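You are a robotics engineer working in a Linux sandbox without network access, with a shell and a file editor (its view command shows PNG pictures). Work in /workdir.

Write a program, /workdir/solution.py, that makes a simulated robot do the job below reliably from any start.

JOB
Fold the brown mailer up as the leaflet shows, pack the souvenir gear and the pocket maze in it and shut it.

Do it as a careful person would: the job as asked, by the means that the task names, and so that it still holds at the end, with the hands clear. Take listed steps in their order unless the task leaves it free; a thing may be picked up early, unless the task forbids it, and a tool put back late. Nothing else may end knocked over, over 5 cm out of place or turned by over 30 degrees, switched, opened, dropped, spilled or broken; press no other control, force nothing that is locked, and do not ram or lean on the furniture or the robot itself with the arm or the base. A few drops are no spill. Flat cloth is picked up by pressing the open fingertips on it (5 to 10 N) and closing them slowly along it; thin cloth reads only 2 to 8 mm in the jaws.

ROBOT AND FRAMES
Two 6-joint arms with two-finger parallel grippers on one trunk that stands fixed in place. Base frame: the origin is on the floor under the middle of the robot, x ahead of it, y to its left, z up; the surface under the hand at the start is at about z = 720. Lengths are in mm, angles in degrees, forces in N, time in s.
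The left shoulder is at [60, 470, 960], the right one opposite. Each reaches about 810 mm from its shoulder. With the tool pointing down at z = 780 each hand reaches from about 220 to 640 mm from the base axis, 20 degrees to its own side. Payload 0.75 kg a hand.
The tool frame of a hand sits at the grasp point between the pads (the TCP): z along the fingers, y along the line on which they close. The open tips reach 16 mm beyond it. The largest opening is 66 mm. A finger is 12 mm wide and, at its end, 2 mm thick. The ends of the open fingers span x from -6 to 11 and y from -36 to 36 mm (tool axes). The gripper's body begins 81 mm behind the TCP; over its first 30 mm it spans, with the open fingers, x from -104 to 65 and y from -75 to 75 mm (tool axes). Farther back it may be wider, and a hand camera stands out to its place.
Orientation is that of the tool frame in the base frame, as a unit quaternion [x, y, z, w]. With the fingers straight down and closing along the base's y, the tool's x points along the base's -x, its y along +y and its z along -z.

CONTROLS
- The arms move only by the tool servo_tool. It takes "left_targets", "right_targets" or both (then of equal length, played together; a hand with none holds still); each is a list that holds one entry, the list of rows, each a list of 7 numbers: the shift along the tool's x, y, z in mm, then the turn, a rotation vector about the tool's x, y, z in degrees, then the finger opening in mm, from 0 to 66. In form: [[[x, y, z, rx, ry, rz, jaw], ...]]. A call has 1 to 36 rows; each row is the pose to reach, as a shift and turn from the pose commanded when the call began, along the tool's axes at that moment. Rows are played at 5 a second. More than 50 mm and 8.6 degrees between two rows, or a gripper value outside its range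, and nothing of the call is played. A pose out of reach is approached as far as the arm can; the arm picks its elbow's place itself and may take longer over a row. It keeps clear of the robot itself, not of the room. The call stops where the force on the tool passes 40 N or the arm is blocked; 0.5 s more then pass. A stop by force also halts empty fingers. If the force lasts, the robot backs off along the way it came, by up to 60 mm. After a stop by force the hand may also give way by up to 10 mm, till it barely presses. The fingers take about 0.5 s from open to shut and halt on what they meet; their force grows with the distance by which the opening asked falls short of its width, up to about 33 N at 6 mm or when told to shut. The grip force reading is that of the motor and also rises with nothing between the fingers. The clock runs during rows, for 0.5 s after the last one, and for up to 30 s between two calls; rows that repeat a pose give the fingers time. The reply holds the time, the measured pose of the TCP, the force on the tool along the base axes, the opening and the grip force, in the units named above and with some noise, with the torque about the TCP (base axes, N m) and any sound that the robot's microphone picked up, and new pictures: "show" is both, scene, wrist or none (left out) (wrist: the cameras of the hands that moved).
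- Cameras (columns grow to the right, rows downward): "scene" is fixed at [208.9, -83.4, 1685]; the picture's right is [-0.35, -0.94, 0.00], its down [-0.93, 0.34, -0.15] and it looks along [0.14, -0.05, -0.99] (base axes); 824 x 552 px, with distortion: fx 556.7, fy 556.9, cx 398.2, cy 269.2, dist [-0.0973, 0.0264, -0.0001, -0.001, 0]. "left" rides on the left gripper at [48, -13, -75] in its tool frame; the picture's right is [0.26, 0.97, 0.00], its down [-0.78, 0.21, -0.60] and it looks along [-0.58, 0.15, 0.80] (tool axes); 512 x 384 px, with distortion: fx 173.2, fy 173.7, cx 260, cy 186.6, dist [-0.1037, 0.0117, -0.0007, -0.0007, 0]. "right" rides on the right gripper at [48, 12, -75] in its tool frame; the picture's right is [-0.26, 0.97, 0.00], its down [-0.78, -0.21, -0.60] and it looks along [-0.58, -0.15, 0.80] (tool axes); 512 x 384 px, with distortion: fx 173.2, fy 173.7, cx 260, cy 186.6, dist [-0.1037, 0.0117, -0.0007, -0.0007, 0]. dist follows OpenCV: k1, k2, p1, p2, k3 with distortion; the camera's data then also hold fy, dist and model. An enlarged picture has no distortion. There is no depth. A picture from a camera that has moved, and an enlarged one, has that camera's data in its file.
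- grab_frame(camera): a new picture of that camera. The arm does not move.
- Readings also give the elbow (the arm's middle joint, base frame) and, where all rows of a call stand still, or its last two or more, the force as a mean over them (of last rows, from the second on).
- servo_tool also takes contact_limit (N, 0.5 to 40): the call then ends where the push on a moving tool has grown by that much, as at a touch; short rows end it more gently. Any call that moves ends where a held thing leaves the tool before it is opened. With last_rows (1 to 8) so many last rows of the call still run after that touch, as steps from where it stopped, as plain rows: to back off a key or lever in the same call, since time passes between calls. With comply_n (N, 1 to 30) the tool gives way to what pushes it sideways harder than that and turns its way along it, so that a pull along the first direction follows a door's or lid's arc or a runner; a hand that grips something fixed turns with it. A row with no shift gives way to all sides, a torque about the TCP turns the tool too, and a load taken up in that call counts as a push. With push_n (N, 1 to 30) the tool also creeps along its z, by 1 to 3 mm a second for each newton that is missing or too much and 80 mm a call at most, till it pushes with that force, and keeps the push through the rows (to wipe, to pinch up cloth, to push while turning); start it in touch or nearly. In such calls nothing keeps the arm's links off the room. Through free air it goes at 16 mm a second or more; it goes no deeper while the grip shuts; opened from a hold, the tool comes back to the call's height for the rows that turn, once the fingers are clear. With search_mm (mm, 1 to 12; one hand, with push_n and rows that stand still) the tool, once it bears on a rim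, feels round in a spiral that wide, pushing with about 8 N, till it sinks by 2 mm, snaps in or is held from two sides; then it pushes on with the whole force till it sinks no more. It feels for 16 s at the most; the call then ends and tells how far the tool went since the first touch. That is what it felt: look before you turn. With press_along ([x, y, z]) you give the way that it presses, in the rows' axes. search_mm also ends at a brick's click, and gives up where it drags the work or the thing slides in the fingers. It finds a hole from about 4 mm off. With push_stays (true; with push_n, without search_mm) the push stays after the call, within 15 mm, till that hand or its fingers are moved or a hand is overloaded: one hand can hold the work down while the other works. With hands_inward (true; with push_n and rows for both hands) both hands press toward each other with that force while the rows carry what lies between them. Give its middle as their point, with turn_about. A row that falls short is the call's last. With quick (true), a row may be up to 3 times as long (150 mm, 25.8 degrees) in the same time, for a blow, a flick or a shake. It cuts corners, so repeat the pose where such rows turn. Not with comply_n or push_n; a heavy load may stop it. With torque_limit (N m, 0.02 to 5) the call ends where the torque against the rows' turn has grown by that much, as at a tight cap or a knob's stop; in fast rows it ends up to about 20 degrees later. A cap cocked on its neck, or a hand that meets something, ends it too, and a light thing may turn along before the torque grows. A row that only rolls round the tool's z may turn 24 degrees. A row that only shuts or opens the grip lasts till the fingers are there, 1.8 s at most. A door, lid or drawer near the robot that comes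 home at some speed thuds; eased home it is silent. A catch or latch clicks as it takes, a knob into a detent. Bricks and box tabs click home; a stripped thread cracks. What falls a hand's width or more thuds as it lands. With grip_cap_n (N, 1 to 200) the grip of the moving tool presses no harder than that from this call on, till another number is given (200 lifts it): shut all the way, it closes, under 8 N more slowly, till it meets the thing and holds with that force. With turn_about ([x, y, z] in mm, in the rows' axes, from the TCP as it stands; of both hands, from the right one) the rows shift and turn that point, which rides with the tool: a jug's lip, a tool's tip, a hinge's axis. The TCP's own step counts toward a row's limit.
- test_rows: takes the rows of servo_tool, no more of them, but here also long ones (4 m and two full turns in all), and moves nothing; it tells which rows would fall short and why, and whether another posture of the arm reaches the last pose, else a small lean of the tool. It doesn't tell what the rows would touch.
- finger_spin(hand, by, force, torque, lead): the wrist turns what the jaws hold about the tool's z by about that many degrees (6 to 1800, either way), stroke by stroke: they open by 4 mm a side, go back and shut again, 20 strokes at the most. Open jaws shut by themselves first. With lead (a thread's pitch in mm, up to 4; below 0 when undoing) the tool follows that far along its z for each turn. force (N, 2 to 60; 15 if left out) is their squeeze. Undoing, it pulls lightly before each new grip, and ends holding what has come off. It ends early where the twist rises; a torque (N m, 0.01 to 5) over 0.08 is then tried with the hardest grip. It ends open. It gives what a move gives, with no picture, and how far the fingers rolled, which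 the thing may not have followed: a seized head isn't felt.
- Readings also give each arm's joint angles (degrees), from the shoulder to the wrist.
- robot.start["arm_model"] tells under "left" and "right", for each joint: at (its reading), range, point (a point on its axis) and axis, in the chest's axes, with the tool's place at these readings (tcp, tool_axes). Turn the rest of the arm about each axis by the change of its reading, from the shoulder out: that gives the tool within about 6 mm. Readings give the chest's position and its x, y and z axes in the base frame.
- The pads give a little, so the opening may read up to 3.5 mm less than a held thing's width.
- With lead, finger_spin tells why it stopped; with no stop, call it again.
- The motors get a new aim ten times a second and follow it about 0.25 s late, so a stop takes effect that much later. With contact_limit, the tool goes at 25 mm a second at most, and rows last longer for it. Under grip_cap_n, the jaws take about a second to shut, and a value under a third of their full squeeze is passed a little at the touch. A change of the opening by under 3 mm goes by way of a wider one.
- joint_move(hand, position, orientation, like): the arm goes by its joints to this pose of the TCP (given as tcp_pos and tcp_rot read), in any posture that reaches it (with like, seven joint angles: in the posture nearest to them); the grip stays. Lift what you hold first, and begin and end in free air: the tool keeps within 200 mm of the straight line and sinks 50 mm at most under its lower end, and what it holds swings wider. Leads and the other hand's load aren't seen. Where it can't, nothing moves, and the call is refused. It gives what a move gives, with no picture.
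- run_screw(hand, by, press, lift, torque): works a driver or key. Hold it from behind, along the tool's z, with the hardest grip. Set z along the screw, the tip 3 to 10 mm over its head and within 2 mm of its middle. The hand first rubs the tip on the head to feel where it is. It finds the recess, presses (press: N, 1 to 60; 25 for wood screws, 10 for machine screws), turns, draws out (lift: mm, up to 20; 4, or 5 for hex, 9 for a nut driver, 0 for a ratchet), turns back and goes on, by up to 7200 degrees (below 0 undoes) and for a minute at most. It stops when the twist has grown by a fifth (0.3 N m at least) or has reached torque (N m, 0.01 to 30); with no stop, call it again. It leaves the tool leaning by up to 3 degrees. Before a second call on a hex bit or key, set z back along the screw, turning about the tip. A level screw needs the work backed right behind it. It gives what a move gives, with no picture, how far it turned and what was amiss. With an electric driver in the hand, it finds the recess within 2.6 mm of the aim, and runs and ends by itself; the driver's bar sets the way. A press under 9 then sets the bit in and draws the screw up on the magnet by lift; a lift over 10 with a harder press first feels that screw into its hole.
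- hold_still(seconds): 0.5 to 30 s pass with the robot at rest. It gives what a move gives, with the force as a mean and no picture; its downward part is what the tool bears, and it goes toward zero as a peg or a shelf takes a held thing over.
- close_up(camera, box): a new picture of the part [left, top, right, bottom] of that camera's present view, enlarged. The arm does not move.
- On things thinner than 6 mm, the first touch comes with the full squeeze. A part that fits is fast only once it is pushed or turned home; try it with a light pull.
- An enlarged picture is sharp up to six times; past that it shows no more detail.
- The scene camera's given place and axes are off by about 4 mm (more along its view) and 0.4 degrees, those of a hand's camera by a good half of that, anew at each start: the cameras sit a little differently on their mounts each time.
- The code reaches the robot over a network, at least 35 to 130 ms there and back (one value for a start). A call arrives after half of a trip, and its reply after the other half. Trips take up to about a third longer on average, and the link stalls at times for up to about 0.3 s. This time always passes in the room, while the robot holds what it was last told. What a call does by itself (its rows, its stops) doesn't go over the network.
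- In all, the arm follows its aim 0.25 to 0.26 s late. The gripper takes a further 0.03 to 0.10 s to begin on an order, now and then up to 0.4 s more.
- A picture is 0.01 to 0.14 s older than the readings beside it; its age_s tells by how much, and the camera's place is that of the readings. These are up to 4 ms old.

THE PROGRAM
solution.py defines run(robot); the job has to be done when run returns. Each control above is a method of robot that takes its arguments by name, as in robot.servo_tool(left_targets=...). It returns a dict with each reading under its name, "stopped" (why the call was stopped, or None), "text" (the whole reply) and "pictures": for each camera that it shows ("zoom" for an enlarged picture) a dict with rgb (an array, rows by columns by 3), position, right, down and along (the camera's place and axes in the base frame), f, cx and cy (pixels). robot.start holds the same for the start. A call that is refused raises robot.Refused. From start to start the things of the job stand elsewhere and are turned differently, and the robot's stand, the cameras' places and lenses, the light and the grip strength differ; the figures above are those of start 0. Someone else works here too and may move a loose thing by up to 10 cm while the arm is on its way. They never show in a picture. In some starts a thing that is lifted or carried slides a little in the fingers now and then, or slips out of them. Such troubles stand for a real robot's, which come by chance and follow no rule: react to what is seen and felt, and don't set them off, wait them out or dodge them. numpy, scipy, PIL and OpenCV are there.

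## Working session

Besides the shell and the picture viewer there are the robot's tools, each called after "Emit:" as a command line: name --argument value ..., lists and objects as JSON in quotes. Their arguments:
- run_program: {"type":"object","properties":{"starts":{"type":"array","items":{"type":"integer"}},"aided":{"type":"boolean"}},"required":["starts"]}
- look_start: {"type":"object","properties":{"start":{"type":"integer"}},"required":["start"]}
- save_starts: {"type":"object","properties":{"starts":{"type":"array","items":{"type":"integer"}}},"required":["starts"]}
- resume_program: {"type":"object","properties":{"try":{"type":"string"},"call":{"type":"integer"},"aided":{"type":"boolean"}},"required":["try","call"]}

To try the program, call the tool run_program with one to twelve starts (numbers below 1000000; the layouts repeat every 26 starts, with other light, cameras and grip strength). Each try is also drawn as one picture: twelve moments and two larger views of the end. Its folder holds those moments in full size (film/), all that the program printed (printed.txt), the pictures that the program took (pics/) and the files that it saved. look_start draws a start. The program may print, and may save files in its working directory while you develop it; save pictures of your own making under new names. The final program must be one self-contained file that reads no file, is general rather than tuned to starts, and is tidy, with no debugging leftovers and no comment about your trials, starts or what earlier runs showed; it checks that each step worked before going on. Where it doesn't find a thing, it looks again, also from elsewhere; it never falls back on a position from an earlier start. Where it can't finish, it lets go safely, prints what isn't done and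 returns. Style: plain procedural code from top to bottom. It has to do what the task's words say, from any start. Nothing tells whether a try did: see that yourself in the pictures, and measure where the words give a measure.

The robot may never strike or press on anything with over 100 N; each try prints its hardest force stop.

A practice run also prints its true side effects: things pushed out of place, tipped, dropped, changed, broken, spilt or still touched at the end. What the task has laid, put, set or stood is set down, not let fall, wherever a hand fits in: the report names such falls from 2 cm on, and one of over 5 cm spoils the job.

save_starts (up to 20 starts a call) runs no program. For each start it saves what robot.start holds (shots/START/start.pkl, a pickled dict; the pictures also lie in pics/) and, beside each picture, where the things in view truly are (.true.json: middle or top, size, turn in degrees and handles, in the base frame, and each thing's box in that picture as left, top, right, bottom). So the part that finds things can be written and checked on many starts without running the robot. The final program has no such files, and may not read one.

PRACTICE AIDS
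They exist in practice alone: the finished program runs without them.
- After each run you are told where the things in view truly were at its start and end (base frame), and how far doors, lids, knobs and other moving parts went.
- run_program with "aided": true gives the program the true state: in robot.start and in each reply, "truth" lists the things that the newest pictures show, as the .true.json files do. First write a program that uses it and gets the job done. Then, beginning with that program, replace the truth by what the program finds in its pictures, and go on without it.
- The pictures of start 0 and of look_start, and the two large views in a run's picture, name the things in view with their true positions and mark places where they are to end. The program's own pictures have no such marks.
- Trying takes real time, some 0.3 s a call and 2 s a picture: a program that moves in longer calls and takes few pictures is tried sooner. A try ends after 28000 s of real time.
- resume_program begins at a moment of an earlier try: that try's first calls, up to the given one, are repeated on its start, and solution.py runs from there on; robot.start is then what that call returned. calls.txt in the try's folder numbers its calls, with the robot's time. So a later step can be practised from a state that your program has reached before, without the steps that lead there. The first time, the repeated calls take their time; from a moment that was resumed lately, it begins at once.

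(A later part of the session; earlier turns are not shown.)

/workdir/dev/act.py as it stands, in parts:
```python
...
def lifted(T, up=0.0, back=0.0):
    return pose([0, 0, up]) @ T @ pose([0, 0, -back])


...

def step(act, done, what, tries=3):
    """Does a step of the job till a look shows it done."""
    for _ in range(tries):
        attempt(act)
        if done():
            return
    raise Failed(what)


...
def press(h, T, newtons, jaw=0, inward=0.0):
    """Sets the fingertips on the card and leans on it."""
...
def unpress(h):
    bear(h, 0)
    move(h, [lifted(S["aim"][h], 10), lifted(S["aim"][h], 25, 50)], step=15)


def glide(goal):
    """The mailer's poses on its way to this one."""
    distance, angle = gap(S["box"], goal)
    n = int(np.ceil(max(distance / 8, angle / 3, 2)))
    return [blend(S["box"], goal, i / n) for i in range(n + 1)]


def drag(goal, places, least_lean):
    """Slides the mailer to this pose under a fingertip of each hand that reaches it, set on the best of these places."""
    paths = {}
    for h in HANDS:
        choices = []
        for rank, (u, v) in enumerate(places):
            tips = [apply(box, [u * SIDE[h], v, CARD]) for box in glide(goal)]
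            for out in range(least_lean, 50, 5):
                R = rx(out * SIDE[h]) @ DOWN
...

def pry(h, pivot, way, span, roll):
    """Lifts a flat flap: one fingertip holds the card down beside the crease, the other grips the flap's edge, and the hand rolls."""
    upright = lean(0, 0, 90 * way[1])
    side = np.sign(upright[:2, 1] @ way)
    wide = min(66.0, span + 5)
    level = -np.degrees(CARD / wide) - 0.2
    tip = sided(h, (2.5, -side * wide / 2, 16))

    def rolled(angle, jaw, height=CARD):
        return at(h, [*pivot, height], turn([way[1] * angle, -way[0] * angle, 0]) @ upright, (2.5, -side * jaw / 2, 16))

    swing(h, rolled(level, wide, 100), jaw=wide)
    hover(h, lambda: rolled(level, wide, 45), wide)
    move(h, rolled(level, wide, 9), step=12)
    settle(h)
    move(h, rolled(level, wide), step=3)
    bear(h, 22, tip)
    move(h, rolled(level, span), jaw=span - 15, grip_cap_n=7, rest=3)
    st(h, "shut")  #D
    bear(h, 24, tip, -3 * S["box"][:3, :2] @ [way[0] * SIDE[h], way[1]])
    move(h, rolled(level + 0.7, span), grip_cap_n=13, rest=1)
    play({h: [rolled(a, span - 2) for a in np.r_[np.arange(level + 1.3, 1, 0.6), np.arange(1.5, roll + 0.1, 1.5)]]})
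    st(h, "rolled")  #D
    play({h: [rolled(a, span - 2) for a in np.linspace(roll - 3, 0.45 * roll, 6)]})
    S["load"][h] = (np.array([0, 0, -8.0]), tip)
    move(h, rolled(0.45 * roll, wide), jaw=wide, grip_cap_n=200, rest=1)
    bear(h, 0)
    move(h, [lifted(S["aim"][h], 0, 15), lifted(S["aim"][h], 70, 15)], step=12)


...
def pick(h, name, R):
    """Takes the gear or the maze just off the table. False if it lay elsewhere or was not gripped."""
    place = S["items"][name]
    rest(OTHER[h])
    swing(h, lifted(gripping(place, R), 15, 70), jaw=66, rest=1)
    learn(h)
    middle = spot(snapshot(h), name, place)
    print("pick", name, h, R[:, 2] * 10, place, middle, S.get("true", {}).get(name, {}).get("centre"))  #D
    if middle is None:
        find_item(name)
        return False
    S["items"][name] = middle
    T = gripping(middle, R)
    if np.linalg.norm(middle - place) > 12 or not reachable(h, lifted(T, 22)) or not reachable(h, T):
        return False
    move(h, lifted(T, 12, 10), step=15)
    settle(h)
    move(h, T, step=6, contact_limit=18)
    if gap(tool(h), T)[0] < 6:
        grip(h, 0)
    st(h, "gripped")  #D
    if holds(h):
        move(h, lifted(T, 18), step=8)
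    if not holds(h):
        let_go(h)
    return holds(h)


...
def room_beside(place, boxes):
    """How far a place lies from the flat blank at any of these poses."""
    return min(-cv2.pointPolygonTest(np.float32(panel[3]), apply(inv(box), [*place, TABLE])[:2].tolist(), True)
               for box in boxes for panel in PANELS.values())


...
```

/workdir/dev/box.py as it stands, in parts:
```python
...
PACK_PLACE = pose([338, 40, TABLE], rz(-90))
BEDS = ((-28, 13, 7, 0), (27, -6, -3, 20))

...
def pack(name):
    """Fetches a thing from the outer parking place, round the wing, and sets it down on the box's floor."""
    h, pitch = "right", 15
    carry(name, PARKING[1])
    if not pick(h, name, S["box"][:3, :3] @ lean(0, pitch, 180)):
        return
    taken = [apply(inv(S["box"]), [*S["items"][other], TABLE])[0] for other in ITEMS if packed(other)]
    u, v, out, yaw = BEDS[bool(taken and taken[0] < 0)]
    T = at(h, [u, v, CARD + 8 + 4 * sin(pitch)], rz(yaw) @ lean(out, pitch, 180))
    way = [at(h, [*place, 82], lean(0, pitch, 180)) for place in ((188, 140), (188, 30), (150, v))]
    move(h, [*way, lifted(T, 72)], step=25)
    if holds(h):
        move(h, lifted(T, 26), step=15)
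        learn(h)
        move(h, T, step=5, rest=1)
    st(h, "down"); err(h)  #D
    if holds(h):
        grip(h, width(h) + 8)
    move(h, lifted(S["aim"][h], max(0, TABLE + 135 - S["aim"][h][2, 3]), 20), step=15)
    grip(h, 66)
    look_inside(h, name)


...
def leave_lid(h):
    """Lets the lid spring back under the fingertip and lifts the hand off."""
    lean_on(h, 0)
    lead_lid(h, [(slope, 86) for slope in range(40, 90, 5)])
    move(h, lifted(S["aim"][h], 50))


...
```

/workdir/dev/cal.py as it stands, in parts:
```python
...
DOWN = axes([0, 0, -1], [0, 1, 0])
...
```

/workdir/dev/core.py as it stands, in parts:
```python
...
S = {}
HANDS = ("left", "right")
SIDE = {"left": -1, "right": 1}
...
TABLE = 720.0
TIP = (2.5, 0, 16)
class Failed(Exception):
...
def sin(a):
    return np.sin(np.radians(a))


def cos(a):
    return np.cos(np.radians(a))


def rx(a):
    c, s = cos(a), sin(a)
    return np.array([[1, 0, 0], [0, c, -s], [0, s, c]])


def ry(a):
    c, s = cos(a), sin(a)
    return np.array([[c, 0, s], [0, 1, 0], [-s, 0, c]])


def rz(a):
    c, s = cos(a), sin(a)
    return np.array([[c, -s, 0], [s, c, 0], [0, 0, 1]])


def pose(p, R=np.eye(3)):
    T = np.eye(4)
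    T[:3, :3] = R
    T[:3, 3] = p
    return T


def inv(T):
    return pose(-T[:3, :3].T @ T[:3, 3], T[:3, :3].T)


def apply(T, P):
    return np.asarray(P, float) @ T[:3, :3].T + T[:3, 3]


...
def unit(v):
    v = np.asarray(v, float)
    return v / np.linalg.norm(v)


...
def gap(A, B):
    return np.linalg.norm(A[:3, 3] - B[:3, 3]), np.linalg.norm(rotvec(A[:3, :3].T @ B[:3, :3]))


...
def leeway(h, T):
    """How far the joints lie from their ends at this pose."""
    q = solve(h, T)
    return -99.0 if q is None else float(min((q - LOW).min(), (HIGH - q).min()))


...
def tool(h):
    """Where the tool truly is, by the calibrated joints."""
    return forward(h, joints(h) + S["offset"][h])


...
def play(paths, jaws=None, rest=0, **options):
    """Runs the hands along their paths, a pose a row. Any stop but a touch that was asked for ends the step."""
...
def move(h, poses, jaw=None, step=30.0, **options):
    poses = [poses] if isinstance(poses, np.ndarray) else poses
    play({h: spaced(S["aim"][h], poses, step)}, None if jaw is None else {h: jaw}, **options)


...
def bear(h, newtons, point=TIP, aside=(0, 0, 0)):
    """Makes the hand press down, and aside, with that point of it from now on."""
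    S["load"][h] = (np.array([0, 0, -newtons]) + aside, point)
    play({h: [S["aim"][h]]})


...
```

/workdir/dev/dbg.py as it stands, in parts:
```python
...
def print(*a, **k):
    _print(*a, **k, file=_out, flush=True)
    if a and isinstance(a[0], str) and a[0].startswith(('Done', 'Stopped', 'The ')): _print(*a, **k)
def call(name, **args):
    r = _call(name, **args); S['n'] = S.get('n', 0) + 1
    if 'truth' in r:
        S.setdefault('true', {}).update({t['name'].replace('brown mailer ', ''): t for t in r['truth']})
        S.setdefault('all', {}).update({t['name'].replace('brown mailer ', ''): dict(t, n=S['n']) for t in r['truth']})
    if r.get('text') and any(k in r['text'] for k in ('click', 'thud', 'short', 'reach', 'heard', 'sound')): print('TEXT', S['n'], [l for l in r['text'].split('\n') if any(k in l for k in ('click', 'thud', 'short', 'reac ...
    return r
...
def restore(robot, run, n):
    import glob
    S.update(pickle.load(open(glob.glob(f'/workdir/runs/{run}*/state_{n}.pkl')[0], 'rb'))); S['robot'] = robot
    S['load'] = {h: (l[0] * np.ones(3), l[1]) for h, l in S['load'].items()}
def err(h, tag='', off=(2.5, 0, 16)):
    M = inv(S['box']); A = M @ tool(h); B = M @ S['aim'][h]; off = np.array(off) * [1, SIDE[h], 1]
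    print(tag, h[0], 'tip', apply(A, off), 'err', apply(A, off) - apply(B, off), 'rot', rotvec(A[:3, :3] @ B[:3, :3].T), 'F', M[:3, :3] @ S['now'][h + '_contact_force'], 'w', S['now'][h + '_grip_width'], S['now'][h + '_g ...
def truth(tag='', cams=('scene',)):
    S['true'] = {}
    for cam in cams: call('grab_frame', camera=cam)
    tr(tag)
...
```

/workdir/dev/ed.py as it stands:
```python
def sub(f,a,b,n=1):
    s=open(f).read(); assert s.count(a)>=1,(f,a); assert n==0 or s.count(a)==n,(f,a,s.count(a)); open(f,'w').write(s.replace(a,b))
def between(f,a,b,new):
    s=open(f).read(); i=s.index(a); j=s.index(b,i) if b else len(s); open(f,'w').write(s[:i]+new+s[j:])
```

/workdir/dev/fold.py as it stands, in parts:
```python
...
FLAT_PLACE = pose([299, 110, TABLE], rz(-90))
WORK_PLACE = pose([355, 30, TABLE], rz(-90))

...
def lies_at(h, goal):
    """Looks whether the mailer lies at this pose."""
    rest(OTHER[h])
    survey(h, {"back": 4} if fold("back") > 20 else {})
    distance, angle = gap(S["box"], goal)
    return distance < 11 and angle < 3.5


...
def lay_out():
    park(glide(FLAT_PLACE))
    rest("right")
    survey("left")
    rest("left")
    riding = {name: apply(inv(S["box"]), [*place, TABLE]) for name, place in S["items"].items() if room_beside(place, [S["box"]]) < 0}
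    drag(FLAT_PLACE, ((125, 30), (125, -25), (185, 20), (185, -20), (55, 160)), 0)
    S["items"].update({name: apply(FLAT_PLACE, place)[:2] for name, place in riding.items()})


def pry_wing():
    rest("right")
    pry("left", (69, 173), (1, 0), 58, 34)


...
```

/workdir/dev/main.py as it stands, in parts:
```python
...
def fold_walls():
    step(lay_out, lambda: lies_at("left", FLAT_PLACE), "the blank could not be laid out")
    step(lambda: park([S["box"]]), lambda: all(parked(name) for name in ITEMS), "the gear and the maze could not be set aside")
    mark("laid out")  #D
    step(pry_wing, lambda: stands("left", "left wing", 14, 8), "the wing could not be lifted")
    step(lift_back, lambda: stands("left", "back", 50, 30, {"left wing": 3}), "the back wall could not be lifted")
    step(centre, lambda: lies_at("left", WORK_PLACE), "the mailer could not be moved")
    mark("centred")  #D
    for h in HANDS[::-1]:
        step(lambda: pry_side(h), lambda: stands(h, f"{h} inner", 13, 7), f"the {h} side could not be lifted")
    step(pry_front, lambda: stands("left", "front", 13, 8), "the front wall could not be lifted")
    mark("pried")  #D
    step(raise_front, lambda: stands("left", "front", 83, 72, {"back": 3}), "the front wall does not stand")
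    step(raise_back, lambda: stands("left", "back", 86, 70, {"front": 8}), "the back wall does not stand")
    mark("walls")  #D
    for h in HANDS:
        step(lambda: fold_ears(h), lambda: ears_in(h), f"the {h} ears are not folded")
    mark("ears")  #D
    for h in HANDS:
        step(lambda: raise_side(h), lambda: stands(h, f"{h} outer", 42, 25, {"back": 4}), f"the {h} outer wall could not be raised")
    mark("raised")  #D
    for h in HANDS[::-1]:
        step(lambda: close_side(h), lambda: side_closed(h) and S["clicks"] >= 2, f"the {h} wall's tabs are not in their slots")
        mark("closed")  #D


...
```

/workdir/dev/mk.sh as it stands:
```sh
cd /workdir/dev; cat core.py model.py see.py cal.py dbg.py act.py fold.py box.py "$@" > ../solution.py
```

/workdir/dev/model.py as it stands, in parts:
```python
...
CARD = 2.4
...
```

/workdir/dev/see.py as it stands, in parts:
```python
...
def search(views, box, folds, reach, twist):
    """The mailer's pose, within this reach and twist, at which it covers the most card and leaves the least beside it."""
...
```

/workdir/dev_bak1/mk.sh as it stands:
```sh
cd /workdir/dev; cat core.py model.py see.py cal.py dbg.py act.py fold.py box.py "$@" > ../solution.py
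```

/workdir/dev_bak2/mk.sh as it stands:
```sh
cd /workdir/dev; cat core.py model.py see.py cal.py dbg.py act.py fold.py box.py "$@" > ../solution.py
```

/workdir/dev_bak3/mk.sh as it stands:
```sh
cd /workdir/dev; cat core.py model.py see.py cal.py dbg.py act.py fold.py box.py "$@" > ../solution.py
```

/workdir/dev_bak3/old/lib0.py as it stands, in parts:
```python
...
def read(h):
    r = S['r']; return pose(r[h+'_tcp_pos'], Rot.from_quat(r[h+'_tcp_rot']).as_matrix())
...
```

View /workdir/runs/067_start16/film.png

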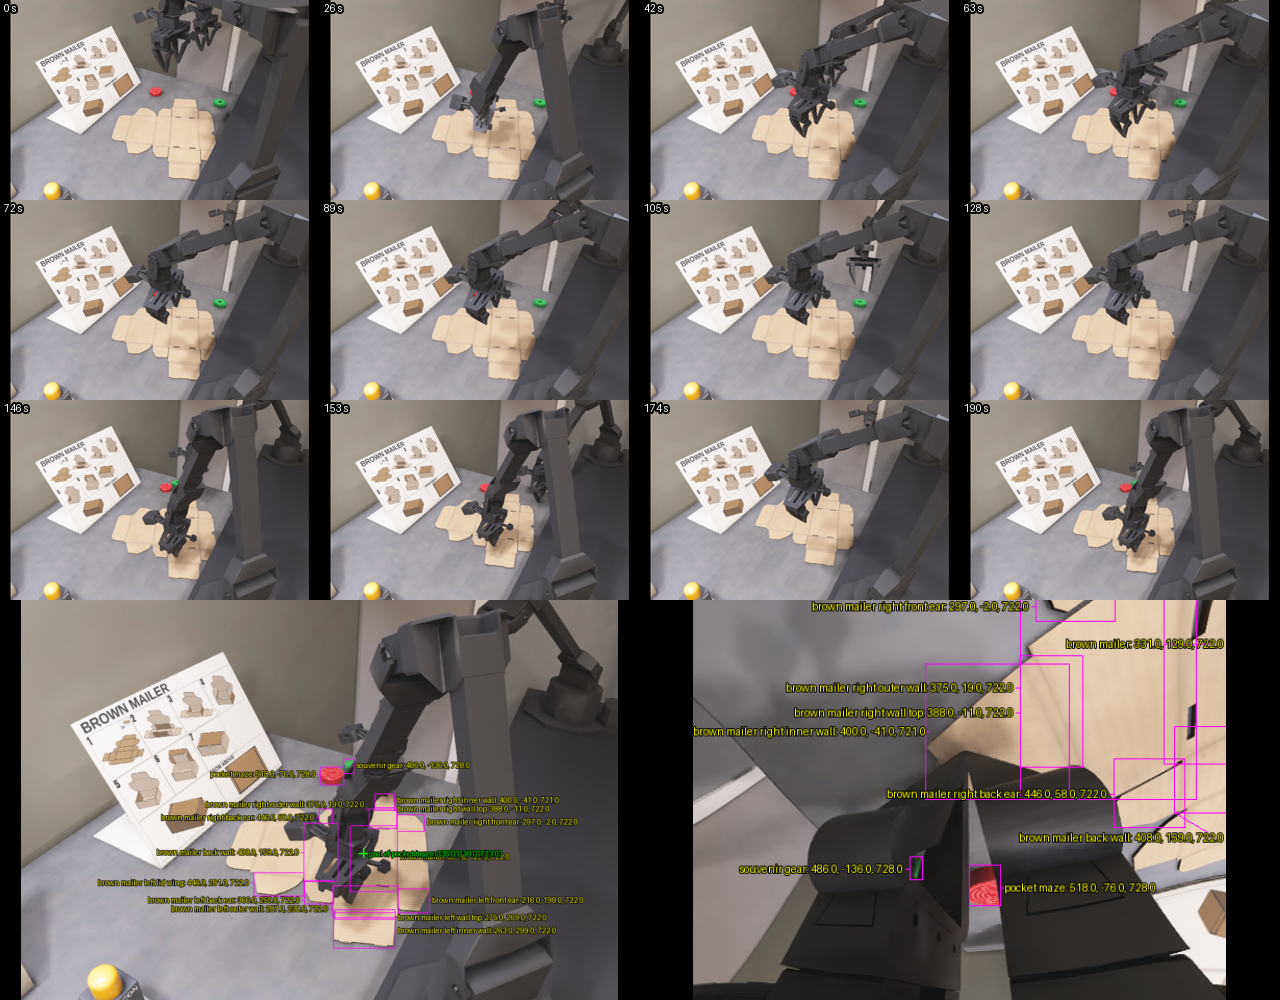

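```bash
cd /workdir/dev; cat > r4.py <<'E'


def run(robot):
    restore(robot, '067_start16', 70)
    def where():
        S['true'] = {}
        call('grab_frame', camera='right'); call('grab_frame', camera='scene')
        t = S['true']
        return np.array(t.get('right inner wall', t.get('right wall top', {'centre': [0, 0, 0]}))['centre'][:2]), t.get('brown mailer', {}).get('yaw')
    def P(h, u, v, out, spin, fore=0):
        R = rx(out * SIDE[h]) @ ry(fore) @ DOWN @ rz(spin * SIDE[h])
        return pose(apply(S['box'], [u * SIDE[h], v, CARD]) - R @ TIP, R)
    press('left', P('left', 125, 30, 5, 0), 14)
    for out, spin, N, ff in ((35, 0, 10, 0), (35, 0, 18, 6), (35, 90, 10, 0), (35, 90, 18, 6), (35, -90, 12, 4), (25, 0, 12, 4)):
        try:
            T = P('right', 170, 0, out, spin)
            print('==', out, spin, N, ff, 'leeway', leeway('right', T))
            press('right', T, N)
            a = where()
            for d in (-20, 0):
                way = S['box'][:3, 1] * (-1 if d else 1)
                S['load']['right'] = (np.array([0, 0, -N]) + ff * way, TIP)
                move('right', pose(S['box'][:3, 1] * d) @ T, step=5)
                err('right'); b = where(); print('   moved', S['box'][:2, :2].T @ (b[0] - a[0]), b[1]); a = b
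            unpress('right')
        except Failed as f:
            print('failed', f); unpress('right')
E
sh mk.sh r4.py
```

```text
(no output)
```

Emit:
resume_program --try "067_start16" --call 70 --aided true

```text
start 16: the program ran to its end; ended at 224 s after 89 calls; force stops 0; side effects: mailer left side is still touched; picture: runs/068_start16/film.png
truly, at the start (base frame, mm): brown mailer middle [320.0, 151.0, 721.0], turned -67.0 degrees; souvenir gear middle [257.0, -81.0, 728.0], turned 141.0 degrees; brown mailer inside top [323.0, 153.0, 723.0], turned -67.0 degrees; pocket maze middle [543.0, -23.0, 728.0], turned -137.0 degrees; brown mailer right inner wall middle [393.0, -17.0, 721.0], turned to 0.0 degrees (shut 90.0, open 0.0); brown mailer right wall top middle [380.0, 13.0, 721.0], turned to 0.0 degrees (shut 90.0, open 0.0); brown mailer right front ear middle [289.0, 20.0, 721.0], turned to -0.0 degrees (shut 90.0, open 0.0); brown mailer right outer wall middle [367.0, 43.0, 721.0], turned to -0.0 degrees (shut 90.0, open 0.0); brown mailer right back ear middle [437.0, 84.0, 721.0], turned to 0.0 degrees (shut 90.0, open 0.0); brown mailer left back ear middle [351.0, 282.0, 721.0], turned to 0.0 degrees (shut 90.0, open 0.0); brown mailer back wall middle [395.0, 184.0, 721.0], turned to -0.0 degrees (shut 90.0, open 0.0); brown mailer left outer wall middle [273.0, 259.0, 721.0], turned to -0.0 degrees (shut 90.0, open 0.0); brown mailer front wall middle [245.0, 118.0, 721.0], turned to 0.0 degrees (shut 90.0, open 0.0); brown mailer left wall top middle [260.0, 289.0, 721.0], turned to 0.0 degrees (shut 90.0, open 0.0); brown mailer left lid wing middle [430.0, 306.0, 721.0], turned to 0.0 degrees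 (shut 90.0, open 0.0); brown mailer lid middle [469.0, 216.0, 721.0], turned to -0.0 degrees (shut 90.0, open 0.0)
truly, at the end (base frame, mm): brown mailer middle [320.0, 149.0, 722.0], turned -67.0 degrees; souvenir gear middle [486.0, -135.0, 728.0], turned 80.0 degrees; brown mailer inside top [323.0, 151.0, 723.0], turned -67.0 degrees; pocket maze middle [518.0, -76.0, 728.0], turned -109.0 degrees; brown mailer left outer wall middle [273.0, 258.0, 721.0], turned to -0.1 degrees (shut 90.0, open 0.0); brown mailer left wall top middle [260.0, 288.0, 721.0], turned to 1.2 degrees (shut 90.0, open 0.0); brown mailer left back ear middle [351.0, 280.0, 722.0], turned to 0.1 degrees (shut 90.0, open 0.0); brown mailer left inner wall middle [248.0, 318.0, 722.0], turned to -0.0 degrees (shut 90.0, open 0.0); brown mailer right inner wall middle [391.0, -19.0, 722.0], turned to 0.4 degrees (shut 90.0, open 0.0); brown mailer right wall top middle [379.0, 11.0, 722.0], turned to -0.3 degrees (shut 90.0, open 0.0); brown mailer left front ear middle [203.0, 217.0, 722.0], turned to 0.1 degrees (shut 90.0, open 0.0); brown mailer right outer wall middle [366.0, 41.0, 722.0], turned to -0.2 degrees (shut 90.0, open 0.0); brown mailer left lid wing middle [431.0, 304.0, 722.0], turned to 0.1 degrees (shut 90.0, open 0.0); brown mailer back wall middle [395.0, 182.0, 722.0], turned to 0.0 degrees (shut 90.0, open 0.0); brown mailer right front ear middle [288.0, 19.0, 722.0], turned to -0.0 degrees (shut 90.0, open 0.0); brown mailer right back ear middle [436.0, 82.0, 722.0], turned to -0.0 degrees (shut 90.0, open 0.0)
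truly, parts that move: brown mailer right inner wall turns from 90 (shut) to 0 (open) degrees: 0 at the start, 0 to 0.9 on the way, 0.4 at the end; brown mailer right wall top turns from 90 (shut) to 0 (open) degrees: 0 at the start, -0.5 to 0 on the way, -0.3 at the end; brown mailer right front ear turns from 90 (shut) to 0 (open) degrees: -0 at the start, -0 to -0 on the way, -0 at the end; brown mailer right outer wall turns from 90 (shut) to 0 (open) degrees: -0 at the start, -0.4 to -0 on the way, -0.2 at the end; brown mailer right back ear turns from 90 (shut) to 0 (open) degrees: 0 at the start, 0 to 0 on the way, -0 at the end; brown mailer left back ear turns from 90 (shut) to 0 (open) degrees: 0 at the start, 0 to 0.1 on the way, 0.1 at the end; brown mailer back wall turns from 90 (shut) to 0 (open) degrees: -0 at the start, -0 to -0 on the way, 0 at the end; brown mailer left outer wall turns from 90 (shut) to 0 (open) degrees: -0 at the start, -0.1 to -0 on the way, -0.1 at the end
```

```bash
cd /workdir; d=$(ls -d runs/068*); cat $d/dbg.txt | cut -c1-170
```

```text
press l tip [-124.9   28.8    2.3] err [ 0.1 -1.2 -0.1] rot [-0.2  0.1 -0.2] F [-4.4  0.2 23.4] w 0.0 23.7
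== 35 0 10 0 leeway 18.776028921195724
press r tip [170.4   2.5   3.3] err [0.4 2.5 0.9] rot [ 0.1  0.2 -0.1] F [ 3.6 -4.4 15.7] w 0.0 23.4
 r tip [174.9 -14.4   3.5] err [4.9 5.6 1.1] rot [ 0.4 -0.1 -0.6] F [-2.2 12.2  1.9] w 0.0 23.7
   moved [ 0.5 -1.3] -67.0
 r tip [169.4  -5.1   3.5] err [-0.6 -5.1  1.1] rot [-0.1  0.2  0.4] F [  6.2 -16.9  19.3] w 0.0 24.1
   moved [0. 0.] -67.0
== 35 0 18 6 leeway 18.776028921195724
press r tip [169.4   1.8   3.5] err [-0.6  1.8  1.1] rot [ 0.2  0.2 -0. ] F [ 1.4 -3.6 18.1] w 0.0 24.0
 r tip [172.9 -14.9   3.7] err [2.9 5.1 1.3] rot [ 0.3  0.1 -0.5] F [-2.1 14.2  8.6] w 0.0 23.5
   moved [0. 0.] -67.0
 r tip [167.5  -2.7   3.3] err [-2.5 -2.7  0.9] rot [-0.2  0.2  0.4] F [  6.3 -19.6  25. ] w 0.0 23.6
   moved [0. 0.] -67.0
== 35 90 10 0 leeway 19.01796525931867
press r tip [169.4   2.9   5.7] err [-0.6  2.9  3.3] rot [0.4 0.4 0.3] F [ 3.3 -3.5 17.1] w 0.0 23.7
 r tip [173.4 -14.2   5.9] err [3.4 5.8 3.5] rot [ 0.4  0.1 -0.5] F [-3.4 11.5  1.2] w 0.0 23.2
   moved [-0.4 -0.9] -67.0
 r tip [168.3  -3.5   5.9] err [-1.7 -3.5  3.5] rot [-0.1  0.5  0.6] F [  6.1 -16.2  21.8] w 0.0 23.5
   moved [0.4 0.9] -67.0
== 35 90 18 6 leeway 19.01796525931867
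press r tip [169.    1.9   5.7] err [-1.   1.9  3.3] rot [0.2 0.5 0.1] F [  7.3 -12.5  25.6] w 0.0 23.3
 r tip [172.4 -13.9   6.1] err [2.4 6.1 3.7] rot [ 0.6  0.5 -0.4] F [-2.1 15.1  9.7] w 0.0 23.7
   moved [-0.4 -0.9] -67.0
 r tip [167.7  -2.    5.7] err [-2.3 -2.   3.3] rot [0.1 0.3 0.3] F [  6.3 -19.4  26. ] w 0.0 23.5
   moved [0.4 0.9] -67.0
== 35 -90 12 4 leeway 19.006141919835798
press r tip [168.5   3.5   6.7] err [-1.5  3.5  4.3] rot [ 0.5  0.6 -0.1] F [ 4.1 -8.9 20.2] w 0.0 23.5
 r tip [172.  -13.9   6.9] err [2.  6.1 4.5] rot [ 0.7  0.4 -0.2] F [-2.  13.6  4.7] w 0.0 23.4
   moved [ 0.1 -2.2] -67.0
 r tip [167.9  -2.5   6.6] err [-2.1 -2.5  4.2] rot [-0.1  0.4  0.1] F [  6.6 -17.4  21. ] w 0.0 23.4
   moved [-0.1  2.2] -67.0
== 25 0 12 4 leeway 17.709646432078145
press r tip [169.9   1.4   3.4] err [-0.1  1.4  1. ] rot [0.3 0.3 0.1] F [ 2.  -0.7 14.5] w 0.0 23.4
 r tip [172.6 -16.8   3.3] err [2.6 3.2 0.9] rot [ 0.4  0.3 -0.5] F [-4.  13.5  5.6] w 0.0 23.9
   moved [ 0.1 -2.2] -67.0
 r tip [167.5  -3.4   3.1] err [-2.5 -3.4  0.7] rot [-0.3  0.   0.7] F [  6.2 -17.6  18.2] w 0.0 23.8
   moved [0. 0.] -67.0
```

```bash
cd /workdir/dev; cat > r4.py <<'E'


def run(robot):
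    restore(robot, '067_start16', 70)
    def where():
        S['true'] = {}
        call('grab_frame', camera='left')
        t = S['true']
        return np.array(t.get('brown mailer', {'centre': [0, 0, 0]})['centre'][:2]), t.get('brown mailer', {}).get('yaw')
    def P(h, u, v, out, spin, fore=0, jaw=0):
        R = rx(out * SIDE[h]) @ ry(fore) @ DOWN @ rz(spin * SIDE[h])
        return pose(apply(S['box'], [u * SIDE[h], v, CARD]) - R @ (2.5, 0, 16), R)
    h = 'left'
    for out, spin, N, ff, jaw in ((0, 0, 12, 4, 0), (8, 0, 12, 4, 0), (16, 0, 12, 4, 0), (25, 0, 12, 4, 0), (35, 0, 12, 4, 0), (10, 90, 12, 4, 0), (25, 90, 12, 4, 0), (25, -90, 12, 4, 0), (25, 90, 12, 4, 30), (0, 0, 6, 2, 0), (25, 0, 5, 2, 0)):
        try:
            T = P(h, 40, 20, out, spin)
            print('==', out, spin, N, ff, jaw, 'leeway', leeway(h, T))
            press(h, T, N, jaw)
            a = where()
            for d in (-20, 0):
                way = S['box'][:3, 1] * (-1 if d else 1)
                S['load'][h] = (np.array([0, 0, -N]) + ff * way, TIP)
                t0 = apply(tool(h), TIP)
                move(h, pose(S['box'][:3, 1] * d) @ T, step=5)
                err(h); b = where(); print('   moved', S['box'][:2, :2].T @ (b[0] - a[0]), b[1], 'tip', S['box'][:3, :3].T @ (apply(tool(h), TIP) - t0)); a = b
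            unpress(h)
        except Failed as f:
            print('failed', f); unpress(h)
E
sh mk.sh r4.py
```

```text
(no output)
```

Emit:
resume_program --try "067_start16" --call 70 --aided true

```text
start 16: the program ran to its end; ended at 280 s after 123 calls; force stops 0; side effects: none; picture: runs/069_start16/film.png
truly, at the start (base frame, mm): brown mailer middle [320.0, 151.0, 721.0], turned -67.0 degrees; souvenir gear middle [257.0, -81.0, 728.0], turned 141.0 degrees; brown mailer inside top [323.0, 153.0, 723.0], turned -67.0 degrees; pocket maze middle [543.0, -23.0, 728.0], turned -137.0 degrees; brown mailer right inner wall middle [393.0, -17.0, 721.0], turned to 0.0 degrees (shut 90.0, open 0.0); brown mailer right wall top middle [380.0, 13.0, 721.0], turned to 0.0 degrees (shut 90.0, open 0.0); brown mailer right front ear middle [289.0, 20.0, 721.0], turned to -0.0 degrees (shut 90.0, open 0.0); brown mailer right outer wall middle [367.0, 43.0, 721.0], turned to -0.0 degrees (shut 90.0, open 0.0); brown mailer right back ear middle [437.0, 84.0, 721.0], turned to 0.0 degrees (shut 90.0, open 0.0); brown mailer left back ear middle [351.0, 282.0, 721.0], turned to 0.0 degrees (shut 90.0, open 0.0); brown mailer back wall middle [395.0, 184.0, 721.0], turned to -0.0 degrees (shut 90.0, open 0.0); brown mailer left outer wall middle [273.0, 259.0, 721.0], turned to -0.0 degrees (shut 90.0, open 0.0); brown mailer front wall middle [245.0, 118.0, 721.0], turned to 0.0 degrees (shut 90.0, open 0.0); brown mailer left wall top middle [260.0, 289.0, 721.0], turned to 0.0 degrees (shut 90.0, open 0.0); brown mailer left lid wing middle [430.0, 306.0, 721.0], turned to 0.0 degrees (shut 90.0, open 0.0); brown mailer lid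 middle [469.0, 216.0, 721.0], turned to -0.0 degrees (shut 90.0, open 0.0)
truly, at the end (base frame, mm): brown mailer middle [317.0, 124.0, 722.0], turned -64.0 degrees; souvenir gear middle [486.0, -135.0, 728.0], turned 80.0 degrees; brown mailer inside top [320.0, 126.0, 723.0], turned -64.0 degrees; pocket maze middle [518.0, -76.0, 728.0], turned -109.0 degrees; brown mailer left back ear middle [341.0, 257.0, 722.0], turned to 0.1 degrees (shut 90.0, open 0.0); brown mailer left outer wall middle [264.0, 230.0, 722.0], turned to 0.0 degrees (shut 90.0, open 0.0); brown mailer left wall top middle [250.0, 259.0, 722.0], turned to 0.0 degrees (shut 90.0, open 0.0); brown mailer back wall middle [390.0, 161.0, 722.0], turned to 0.0 degrees (shut 90.0, open 0.0); brown mailer left inner wall middle [235.0, 288.0, 722.0], turned to -0.0 degrees (shut 90.0, open 0.0); brown mailer left lid wing middle [419.0, 285.0, 722.0], turned to 0.0 degrees (shut 90.0, open 0.0); brown mailer left front ear middle [197.0, 185.0, 722.0], turned to 0.0 degrees (shut 90.0, open 0.0); brown mailer lid middle [462.0, 196.0, 722.0], turned to -0.0 degrees (shut 90.0, open 0.0); brown mailer front wall middle [244.0, 88.0, 722.0], turned to 0.2 degrees (shut 90.0, open 0.0); brown mailer right back ear middle [437.0, 63.0, 722.0], turned to 0.6 degrees (shut 90.0, open 0.0); brown mailer tuck flap middle [531.0, 230.0, 722.0], turned to -0.0 degrees (shut 90.0, open 0.0); brown mailer right outer wall middle [369.0, 18.0, 722.0], turned to 0.0 degrees (shut 90.0, open 0.0)
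truly, parts that move: brown mailer right inner wall turns from 90 (shut) to 0 (open) degrees: 0 at the start, 0 to 0 on the way, 0 at the end; brown mailer right wall top turns from 90 (shut) to 0 (open) degrees: 0 at the start, 0 to 0 on the way, -0 at the end; brown mailer right front ear turns from 90 (shut) to 0 (open) degrees: -0 at the start, -0 to -0 on the way, 0 at the end; brown mailer right outer wall turns from 90 (shut) to 0 (open) degrees: -0 at the start, -0 to 0.2 on the way, 0 at the end; brown mailer right back ear turns from 90 (shut) to 0 (open) degrees: 0 at the start, 0 to 0.6 on the way, 0.6 at the end; brown mailer left back ear turns from 90 (shut) to 0 (open) degrees: 0 at the start, 0 to 0.1 on the way, 0.1 at the end; brown mailer back wall turns from 90 (shut) to 0 (open) degrees: -0 at the start, -0 to 0.1 on the way, 0 at the end; brown mailer left outer wall turns from 90 (shut) to 0 (open) degrees: -0 at the start, -0 to -0 on the way, 0 at the end
```

```bash
cd /workdir; d=$(ls -d runs/069*); cat $d/dbg.txt | grep -v "^press" | sed -E 's/ rot \[[^]]*\]//; s/ l tip \[[^]]*\]//; s/ w [0-9.]+ [0-9.]+$//' | paste - - - - - | cut -c1-270
```

```text
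== 0 0 12 4 0 leeway 31.815096836778935	 err [ 0.2  2.3 -0.1] F [4.9 6.9 7. ]	   moved [  1.5 -11.6] -66.0 tip [  0.7 -16.6   0.3]	 err [ 0.7 -6.  -0.2] F [-6.5 -9.6 15.8]	   moved [ 0.8 11.7] -67.0 tip [ 0.5 11.7 -0.1]
== 8 0 12 4 0 leeway 23.99283171496082	 err [-0.6  1.7 -0.1] F [5.8 6.2 1.9]	   moved [ -0.1 -15.2] -66.0 tip [ -2.2 -18.9  -0.1]	 err [ 0.5 -4.5 -0.2] F [-5.8 -8.7 13.9]	   moved [ 0.8 11.7] -66.0 tip [ 1.1 13.7 -0. ]
== 16 0 12 4 0 leeway 18.93881260213878	 err [-0.8  2.3  0.1] F [4.5 7.1 6.1]	   moved [ -0.1 -15.2] -66.0 tip [ -1.9 -17.6   0.2]	 err [-1.1 -5.3 -0.2] F [-4.9 -9.4 15.9]	   moved [ 0.4 10.8] -66.0 tip [-0.3 12.4 -0.2]
== 25 0 12 4 0 leeway 19.436163326683292	 err [-2.   2.9  0.4] F [4.6 6.6 3.4]	   moved [ -1.4 -15.7] -66.0 tip [ -3.3 -18.5   0.2]	 err [ 0.2 -5.7 -0.2] F [ -6.1 -10.3  14.6]	   moved [ 3.5 10.5] -66.0 tip [ 2.2 11.4 -0.5]
== 35 0 12 4 0 leeway 27.152714066686862	 err [-1.6  4.1  0.5] F [ 5.3  6.8 -1.7]	   moved [ -0.2 -13. ] -65.0 tip [ -2.4 -16.3   0.3]	 err [-0.3 -6.   0.1] F [-2.7 -7.2  8.7]	   moved [1.4 8.1] -66.0 tip [ 1.3  9.9 -0.4]
== 10 90 12 4 0 leeway 21.88211265410552	 err [-0.2  3.4  0.8] F [6.3 6.5 5.6]	   moved [  0.7 -13.4] -65.0 tip [ -1.2 -16.9   0.2]	 err [-0.1 -7.   0.4] F [-4.1 -7.9 12.1]	   moved [0.5 8.5] -65.0 tip [ 0.1  9.7 -0.4]
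== 25 90 12 4 0 leeway 19.22537705742216	 err [1.5 4.4 1.9] F [2.8 8.5 8.2]	   moved [  2.4 -12. ] -65.0 tip [  0.1 -15.3   0.3]	 err [ 2.5 -6.1  1.6] F [ -6.6 -11.4  18.9]	   moved [1.4 8.1] -65.0 tip [ 1.   9.5 -0.2]
== 25 -90 12 4 0 leeway 19.24180460839702	 err [0.7 5.4 2.4] F [3.8 7.2 7.1]	   moved [  1.1 -12.5] -64.0 tip [ -1.3 -16.4   0. ]	 err [ 3.8 -6.3  2.3] F [ -7.3 -13.2  21.2]	   moved [3.2 7.3] -64.0 tip [ 3.1  8.3 -0.1]
== 25 90 12 4 30 leeway 19.22537705742216	 err [0.  4.4 1.9] F [4.2 7.1 6. ]	   moved [ -0.2 -13. ] -63.0 tip [ -2.8 -18.1   0.2]	 err [ 1.2 -5.5  1.8] F [ -4.9 -10.9  17.8]	   moved [1.4 8.1] -64.0 tip [ 1.2 10.1 -0.1]
== 0 0 6 2 0 leeway 31.815096836778935	 err [-0.5  1.4  0.1] F [ 7.2  3.9 -1.5]	   moved [ 1.8 -8.4] -63.0 tip [  0.3 -18.9   0.5]	 err [ 0.9 -3.5 -0.2] F [-6.9 -6.3 10.3]	   moved [ 1.3 10.4] -64.0 tip [ 1.4 15.1 -0.4]
== 25 0 5 2 0 leeway 19.436163326683292	 err [2.4 3.3 0.6] F [ 6.1  5.4 -1.8]	   moved [ 2.3 -9.7] -63.0 tip [  0.6 -15.7   0.3]	 err [ 2.2 -2.8  0. ] F [-5.9 -8.4 12.8]	   moved [ 0.4 10.8] -63.0 tip [-0.2 13.9 -0.5]
```

```bash
cd /workdir; python - <<'E'
import glob,re,numpy as np
def R(a): a=np.radians(a); return np.array([[np.cos(a),-np.sin(a)],[np.sin(a),np.cos(a)]])
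for d in sorted(glob.glob('runs/06[3-6]_*')):
    try: L=open(d+'/dbg.txt').read().split('\n')
    except: continue
    cur=None; tips=[]; goal=(299,110,-90)
    for l in L:
        if l.startswith('MARK cent'): break
        if l.startswith('MARK laid'): goal=(355,30,-90)
        m=re.match(r'survey TRUTH \[([\d.-]+), ([\d.-]+), [\d.]+\] ([\d.-]+)',l)
        if l.startswith('press'): tips.append([float(x) for x in re.search(r'tip \[([^]]*)\]',l).group(1).split()][:2])
        if m:
            p=[float(x) for x in m.groups()]
            if len(tips)==2 and cur:
                s=''
                for t in tips:
                    w=lambda b: np.array(b[:2])+R(b[2])@t
                    want=w(goal)-w(cur); got=w(p)-w(cur)
                    s+=' | u%4d want (%4d,%4d) lag (%4d,%4d)'%(t[0],*want,*(want-got))
                print(d[5:].ljust(12),'C' if goal[0]>300 else 'L',s)
            tips=[]; cur=p
E
```

```text
066_start16  L  | u-123 want (  29, -43) lag (   0,   1) | u 184 want ( -94, -48) lag ( -96,   1)
066_start16  L  | u-126 want (   1,   1) lag (   0,   5) | u 184 want ( -96,   1) lag ( -81,   7)
066_start16  L  | u-125 want (   0,   5) lag (   3,   3) | u 122 want ( -65,  10) lag ( -27,   7)
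066_start17  L  | u-125 want (  -6,  57) lag (  -3,   5) | u 125 want (  79,  42) lag (   9,   5)
066_start17  C  | u-128 want (  48, -73) lag (   6,  -1) | u 128 want (  71, -74) lag (  15,  -1)
066_start2   L  | u-124 want ( -74,  45) lag ( -30,   8) | u 124 want (   6,  32) lag (   0,   6)
066_start2   L  | u-124 want ( -30,   8) lag ( -17,   4) | u 124 want (   0,   6) lag (   0,   3)
066_start2   L  | u-126 want ( -17,   4) lag (  -9,   4) | u 124 want (   0,   3) lag (   0,   3)
066_start2   C  | u-129 want (  38, -73) lag (   0,   0) | u 127 want (  56, -74) lag (   5,   0)
066_start22  L  | u-123 want (-139,  94) lag ( -50,   9) | u 123 want (  19,  75) lag (  -1,  14)
066_start22  L  | u-124 want ( -49,  19) lag ( -25,   5) | u 122 want (  -1,  14) lag (   0,   4)
066_start22  L  | u-124 want ( -25,   6) lag ( -14,   2) | u 123 want (   0,   4) lag (  -1,   2)
066_start22  C  | u-129 want (  33, -75) lag (  -2,  -2) | u 128 want (  56, -76) lag (   2,  -2)
066_start4   L  | u-122 want (  43, 123) lag (  12,  11) | u 124 want ( -87,  85) lag (  -8,  10)
066_start4   L  | u-123 want (  12,  11) lag (   9,   8) | u 123 want (  -8,  10) lag (  -3,   8)
066_start4   C  | u-129 want (  57, -65) lag (   5,   0) | u 129 want (  57, -65) lag (   0,   0)
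066_start5   L  | u-125 want ( -36, 108) lag ( -23,  10) | u 125 want (  61,  89) lag (   2,   9)
066_start5   L  | u-122 want ( -23,  10) lag ( -15,   9) | u 122 want (   1,   9) lag (   1,   8)
066_start5   L  | u-123 want ( -15,   9) lag ( -12,  10) | u 122 want (   1,   8) lag (   0,  10)
066_start5   C  | u-128 want (  40, -69) lag (   1,  -1) | u 126 want (  58, -69) lag (   6,  -1)
066_start6   L  | u-124 want (   7, 146) lag (   1,   7) | u 124 want ( -22, 144) lag (  -3,   7)
066_start6   C  | u-128 want (  49, -67) lag (   3,  -6) | u 129 want (  54, -67) lag (   8,  -6)
```

```bash
cd /workdir/dev; python - <<'E'
from ed import *
between('act.py','def drag(','def pry(','''def drag_path(h, goal, places, least_lean):
    """The way of a fingertip that rides with the mailer to this pose, set on the best of these places; None if out of reach."""
    choices = []
    for rank, (u, v) in enumerate(places):
        tips = [apply(box, [u * SIDE[h], v, CARD]) for box in glide(goal)]
        for out in range(least_lean, 50, 5):
            R = rx(out * SIDE[h]) @ DOWN
            path = [pose(tip - R @ TIP, R) for tip in tips]
            ease = min(14, *(leeway(h, lifted(T, up)) for T in path for up in (0, 60)))
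            under = [tips[0][:2] - [0, SIDE[h] * out * k] for k in (0, 0.5, 1, 1.5, 2, 2.5)]
            space = min(55, *(np.linalg.norm(item - p) for item in S["items"].values() for p in under))
            if ease > 8:
                choices.append((3 * space + 5 * ease - out - rank, path))
    return max(choices, key=lambda choice: choice[0])[1] if choices else None


def drag(goal, places, least_lean):
    """Slides the mailer to this pose under a fingertip of each hand; if only one reaches it, that one brings it nearer."""
    paths = {h: drag_path(h, goal, places, least_lean) for h in HANDS}
    if None in paths.values():
        goal = pose([min(S["box"][0, 3], 345), goal[1, 3], TABLE], S["box"][:3, :3])
        paths = {h: drag_path(h, goal, places, least_lean) for h in HANDS if paths[h]}
    if not paths or None in paths.values():
        raise Failed("the mailer is out of reach")
    ways = {h: path[-1][:3, 3] - path[0][:3, 3] for h, path in paths.items()}
    longest = max(np.linalg.norm(way) for way in ways.values())
    newtons = {h: 7 + (7 * np.linalg.norm(way) - 4 * way[0]) / longest for h, way in ways.items()}
    for h, path in paths.items():
        press(h, path[0], newtons[h])
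    for h, way in ways.items():
        S["load"][h] = (newtons[h] * (0.35 * unit(way) - [0, 0, 1]), TIP)
    play({h: path[1:] for h, path in paths.items()})
    truth("drag"); [err(h) for h in paths]  #D
    for h in paths:
        bear(h, 0)
    for h in paths:
        unpress(h)
    riding = [name for name, place in S["items"].items() if room_beside(place, [S["box"]]) < 0 and not S["folds"].get("back")]
    S["items"].update({name: apply(goal @ inv(S["box"]), [*S["items"][name], TABLE])[:2] for name in riding})
    S["box"] = goal


''')
between('fold.py','    riding = {name','def pry_wing','''    drag(FLAT_PLACE, ((125, 30), (125, -25), (55, 160), (60, -20)), 0)


''')
sub('fold.py','[355, 30, TABLE]','[372, 30, TABLE]')
sub('fold.py','distance < 11 and','distance < 10 and')
sub('act.py','what, tries=3','what, tries=4')
sub('main.py','"the blank could not be laid out")','"the blank could not be laid out", 7)')
sub('box.py','BEDS = ((-28, 13, 7, 0), (27, -6, -3, 20))','BEDS = ((-34, 10, 12, 8), (33, -4, -7, -3))')
sub('box.py','CARD + 8 + 4 * sin(pitch)], rz','CARD + 8 + 4 * sin(pitch) + 26 * abs(sin(out))], rz')
sub('box.py','range(40, 90, 5)','range(40, 66, 5)')
sub('act.py','move(h, T, step=6, contact_limit=18)\n    if gap(tool(h), T)[0] < 6:','move(h, T, step=6, contact_limit=24)\n    if gap(tool(h), T)[0] < 7:')
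E
cat p16.py; cat dry.py; grep -n "" ../runs/066_start22/dbg.txt | sed -n '/MARK closed/,/MARK packed/p' | tail -22 | cut -c1-150
```

```text
from dry import *
import sys
S['offset']={h:np.zeros(6) for h in HANDS}; S['trim']={h:np.zeros((2,6)) for h in HANDS}
G['truth']=nop; G['grip']=nop; G['print']=nop; G['snapshot']=nop
G['side_closed']=lambda h,c=[0]: (c.__setitem__(0,c[0]+1), c[0]%2==0)[1]
G['width']=lambda h: 3
PL=[]
def _play(paths,jaws=None,rest=0,**o):
    for h,p in paths.items():
        jaw=(jaws or {}).get(h,S['jaw'][h]); J=[jaw]*len(p) if np.isscalar(jaw) else list(jaw)+[jaw[-1]]*len(p)
        for T,j in zip(p,J):
            REC.append((h,T,j)); q=solve(h,T)
            if q is not None:
                L=S['load'].get(h,(np.zeros(3),TIP)); C=forward(h,q+lead(h,q,np.zeros(6),L))
                P=hand_points(forward(h,solve(h,C)-S['offset'][h]),j); d=np.maximum(P[:,0]-178,P[:,2]-856); PL.append((h,d.min(),len(REC),P[d.argmin()]))
        S['aim'][h]=p[-1]; S['jaw'][h]=J[len(p)-1]
G['play']=_play
def run(tag,act,folds,centre):
    out=[]
    for off in (np.zeros(6),np.array([-2.4,-.1,-.2,5.9,.8,.5])):
        S['offset']={h:off for h in HANDS}; PL.clear(); S['holder']=None
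        r=dry(act,pose([*centre,720],rz(-90)),folds)
        out.append(' '.join('%s:%d@%d'%(h[0],*min((d,i) for k,d,i,P in PL if k==h)) for h in HANDS if any(k==h for k,*_ in PL)))
    print('%-12s'%tag,' | '.join(out),'  reach',' '.join('%s:%s%s'%(h[0],*w) for h,w in sorted(r.items())))
g=lambda n:G[n]
if __name__=='__main__':
  run('wing',g('pry_wing'),{},(299,110)); run('lift',g('lift_back'),{},(299,110))
  for c in ((355,30),(370,30),(380,30)):
    print(c)
    for h in HANDS: run('side '+h,lambda:g('pry_side')(h),{'back':41},c)
    run('pry front',g('pry_front'),{'back':41},c)
    run('front',g('raise_front'),{'back':41,'front':14},c)
    run('back',g('raise_back'),{'back':41,'front':82},c)
    for h in HANDS: run('ears '+h,lambda:g('fold_ears')(h),{'back':82,'front':78},c)
    f={'back':82,'front':80,**sym(front_ear=82,back_ear=82,inner=13)}
    for h in HANDS: run('raise '+h,lambda:g('raise_side')(h),f,c)
    f={**f,**sym(outer=42)}
    for h in HANDS: run('close '+h,lambda:g('close_side')(h),f,c)
from plan import *
import plan
G=plan.__dict__
SRC=lambda f:''.join(l for l in open(D+'/'+f) if not l.rstrip().endswith('#D'))
for f in ('see.py','cal.py','act.py','fold.py')+(('box.py',) if os.path.exists(D+'/box.py') else ()): exec(''.join(l for l in open(D+'/'+f) if not l.rstrip().endswith('#D')),G)
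REC=[]
def _play(paths,jaws=None,rest=0,**o):
    for h,p in paths.items():
        jaw=(jaws or {}).get(h,S['jaw'][h]); J=[jaw]*len(p) if np.isscalar(jaw) else list(jaw)+[jaw[-1]]*len(p)
        for T,j in zip(p,J): REC.append((h,T,j))
        S['aim'][h]=p[-1]; S['jaw'][h]=J[len(p)-1]
def _jump(h,T): S['aim'][h]=T
nop=lambda *a,**k: None
G.update(play=_play,jump=_jump,learn=nop,settle=nop,call=nop,st=nop,tr=nop,err=nop,mark=nop,observe=lambda *a,**k: True,survey=nop,tool=lambda h:S['aim'][h])
import builtins; print=builtins.print
def dry(act,box,folds,items=None):
    S.update(box=box.copy(),folds=dict(folds),jaw={h:66 for h in HANDS},load={},aim={h:pose([320,-300*SIDE[h],920],G['DOWN']) for h in HANDS},items=items or {'a':np.array([505.,-62])},now={'left_grip_width':53,'right_grip_width':53})
    REC.clear()
    try: act()
    except Failed as e: return {'fail':(-99,str(e))}
    out={}
    for i,(h,T,j) in enumerate(REC):
        q=solve(h,T)
        if q is None: w=(-np.round(np.linalg.norm(T[:3,3]-WRIST*T[:3,2]-[60,-470*SIDE[h],960])-604),'far@%d'%i)
        else:
            m=np.r_[q-LOW,HIGH-q]; w=(np.round(m.min()),'q%d%s@%d'%(m.argmin()%6+1,'-+'[m.argmin()//6],i))
        if h not in out or w[0]<out[h][0]: out[h]=w
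    return out
def table(tag,act,folds,centre=(355,30),d=12,a=4):
    import builtins
    worst={}
    mid=dry(act,pose([*centre,720],rz(-90)),folds)
    for dx in (-d,d):
        for dy in (-d,d):
            for da in (-a,a):
                for h,w in dry(act,pose([centre[0]+dx,centre[1]+dy,720],rz(-90+da)),folds).items():
                    if h not in worst or w[0]<worst[h][0]: worst[h]=(w[0],w[1],dx,dy,da)
    f=lambda d:' '.join('%s:%s'%(h[0],' '.join(str(x) if isinstance(x,str) else '%d'%x for x in w)) for h,w in sorted(d.items()))
    builtins.print('%-12s'%tag,f(mid),' || ',f(worst))
183:pick souvenir gear right [ 2.6 -0.  -9.7] [ 490.7 -131.2] [ 488.2 -130.7] [490.0, -134.0, 728.0]
184:gripped j52.5 g27.3 F[-0.1 -0.4  4.6] TRUTH [342.0, 34.0, 721.0] -91.0 0 bw=84.1 fw=91.1 llw=14.8 low=89.5 lwt=83.5 rbe=89.4 riw=97.9 row=89.6 rwt
185:down j52.4 g27.0 F[13.3 -6.3  6.2] TRUTH [342.0, 34.0, 721.0] -91.0 0 bw=84.1 fw=91.1 llw=14.8 low=89.5 lwt=83.5 rbe=89.4 riw=97.9 row=89.6 rwt=81
186: r tip [-31.2  14.7  16.4] err [-3.2  1.7  5. ] rot [0.3 0.4 0.3] F [13.3 -6.3  6.2] w 52.4 27.0
187:inside souvenir gear 444 [-28.3  14.1  14. ]
188:detour right [14, 25] 25
189:  fit right 0.94 [341.3  38.1] -91.2 moved [-0.   0.5] b=84.5
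190:survey TRUTH [342.0, 34.0, 721.0] -91.0 0 bw=84.1 fw=91.1 lbe=89.4 liw=95.8 llw=14.8 low=89.5 lwt=83.5 rbe=89.4 riw=97.9 row=89.6 rwt=81.3
191:leg pocket maze [12.8]
192:detour right [1, 6, 25] 25
193:pick pocket maze right [ 2.1  6.1 -7.7] [522.4 -69.5] [522.4 -68.8] [522.0, -73.0, 728.0]
194:gripped j53.1 g27.1 F[ 3.6 -5.2  3.7] TRUTH [342.0, 34.0, 721.0] -91.0 0 bw=84.1 llw=14.8 low=89.5 lwt=83.5 rbe=89.4 riw=97.9 row=89.6 rwt=81.3
195:carried pocket maze [ 491.  -129.7]
196:pick pocket maze right [ 2.6 -0.1 -9.7] [ 491.  -129.7] [ 489.  -130.8] [491.0, -134.0, 728.0]
197:gripped j54.1 g27.1 F[ 2.5 -2.3  3.2] TRUTH [342.0, 34.0, 721.0] -91.0 0 bw=84.1 fw=91.1 liw=95.8 llw=14.8 low=89.5 lwt=83.5 rbe=89.4 riw=97.9 row
198:down j54.1 g26.3 F[11.2 -4.8 13.7] TRUTH [342.0, 38.0, 721.0] -92.0 0 bw=84.1 fw=91.1 llw=14.8 low=89.5 lwt=83.5 rbe=89.4 riw=97.9 row=89.6 rwt=81
199: r tip [23.  -5.9 20.7] err [-4.   0.1  9.3] rot [0.3 0.6 0.5] F [11.2 -4.8 13.7] w 54.1 26.3
200:inside pocket maze 704 [25.7 -6.4 14. ]
201:  fit right 0.90 [340.7  40.2] -94.3 moved [-2.1 -0.6] b=83.9
202:survey TRUTH [343.0, 37.0, 721.0] -94.0 0 bw=84.1 fw=89.7 liw=95.8 llw=14.8 low=89.5 lwt=83.5 rbe=89.4 riw=97.8 row=89.6 rwt=81.5
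203: TRUTH None None None 
204:MARK packed call 547 t 1079.7
```

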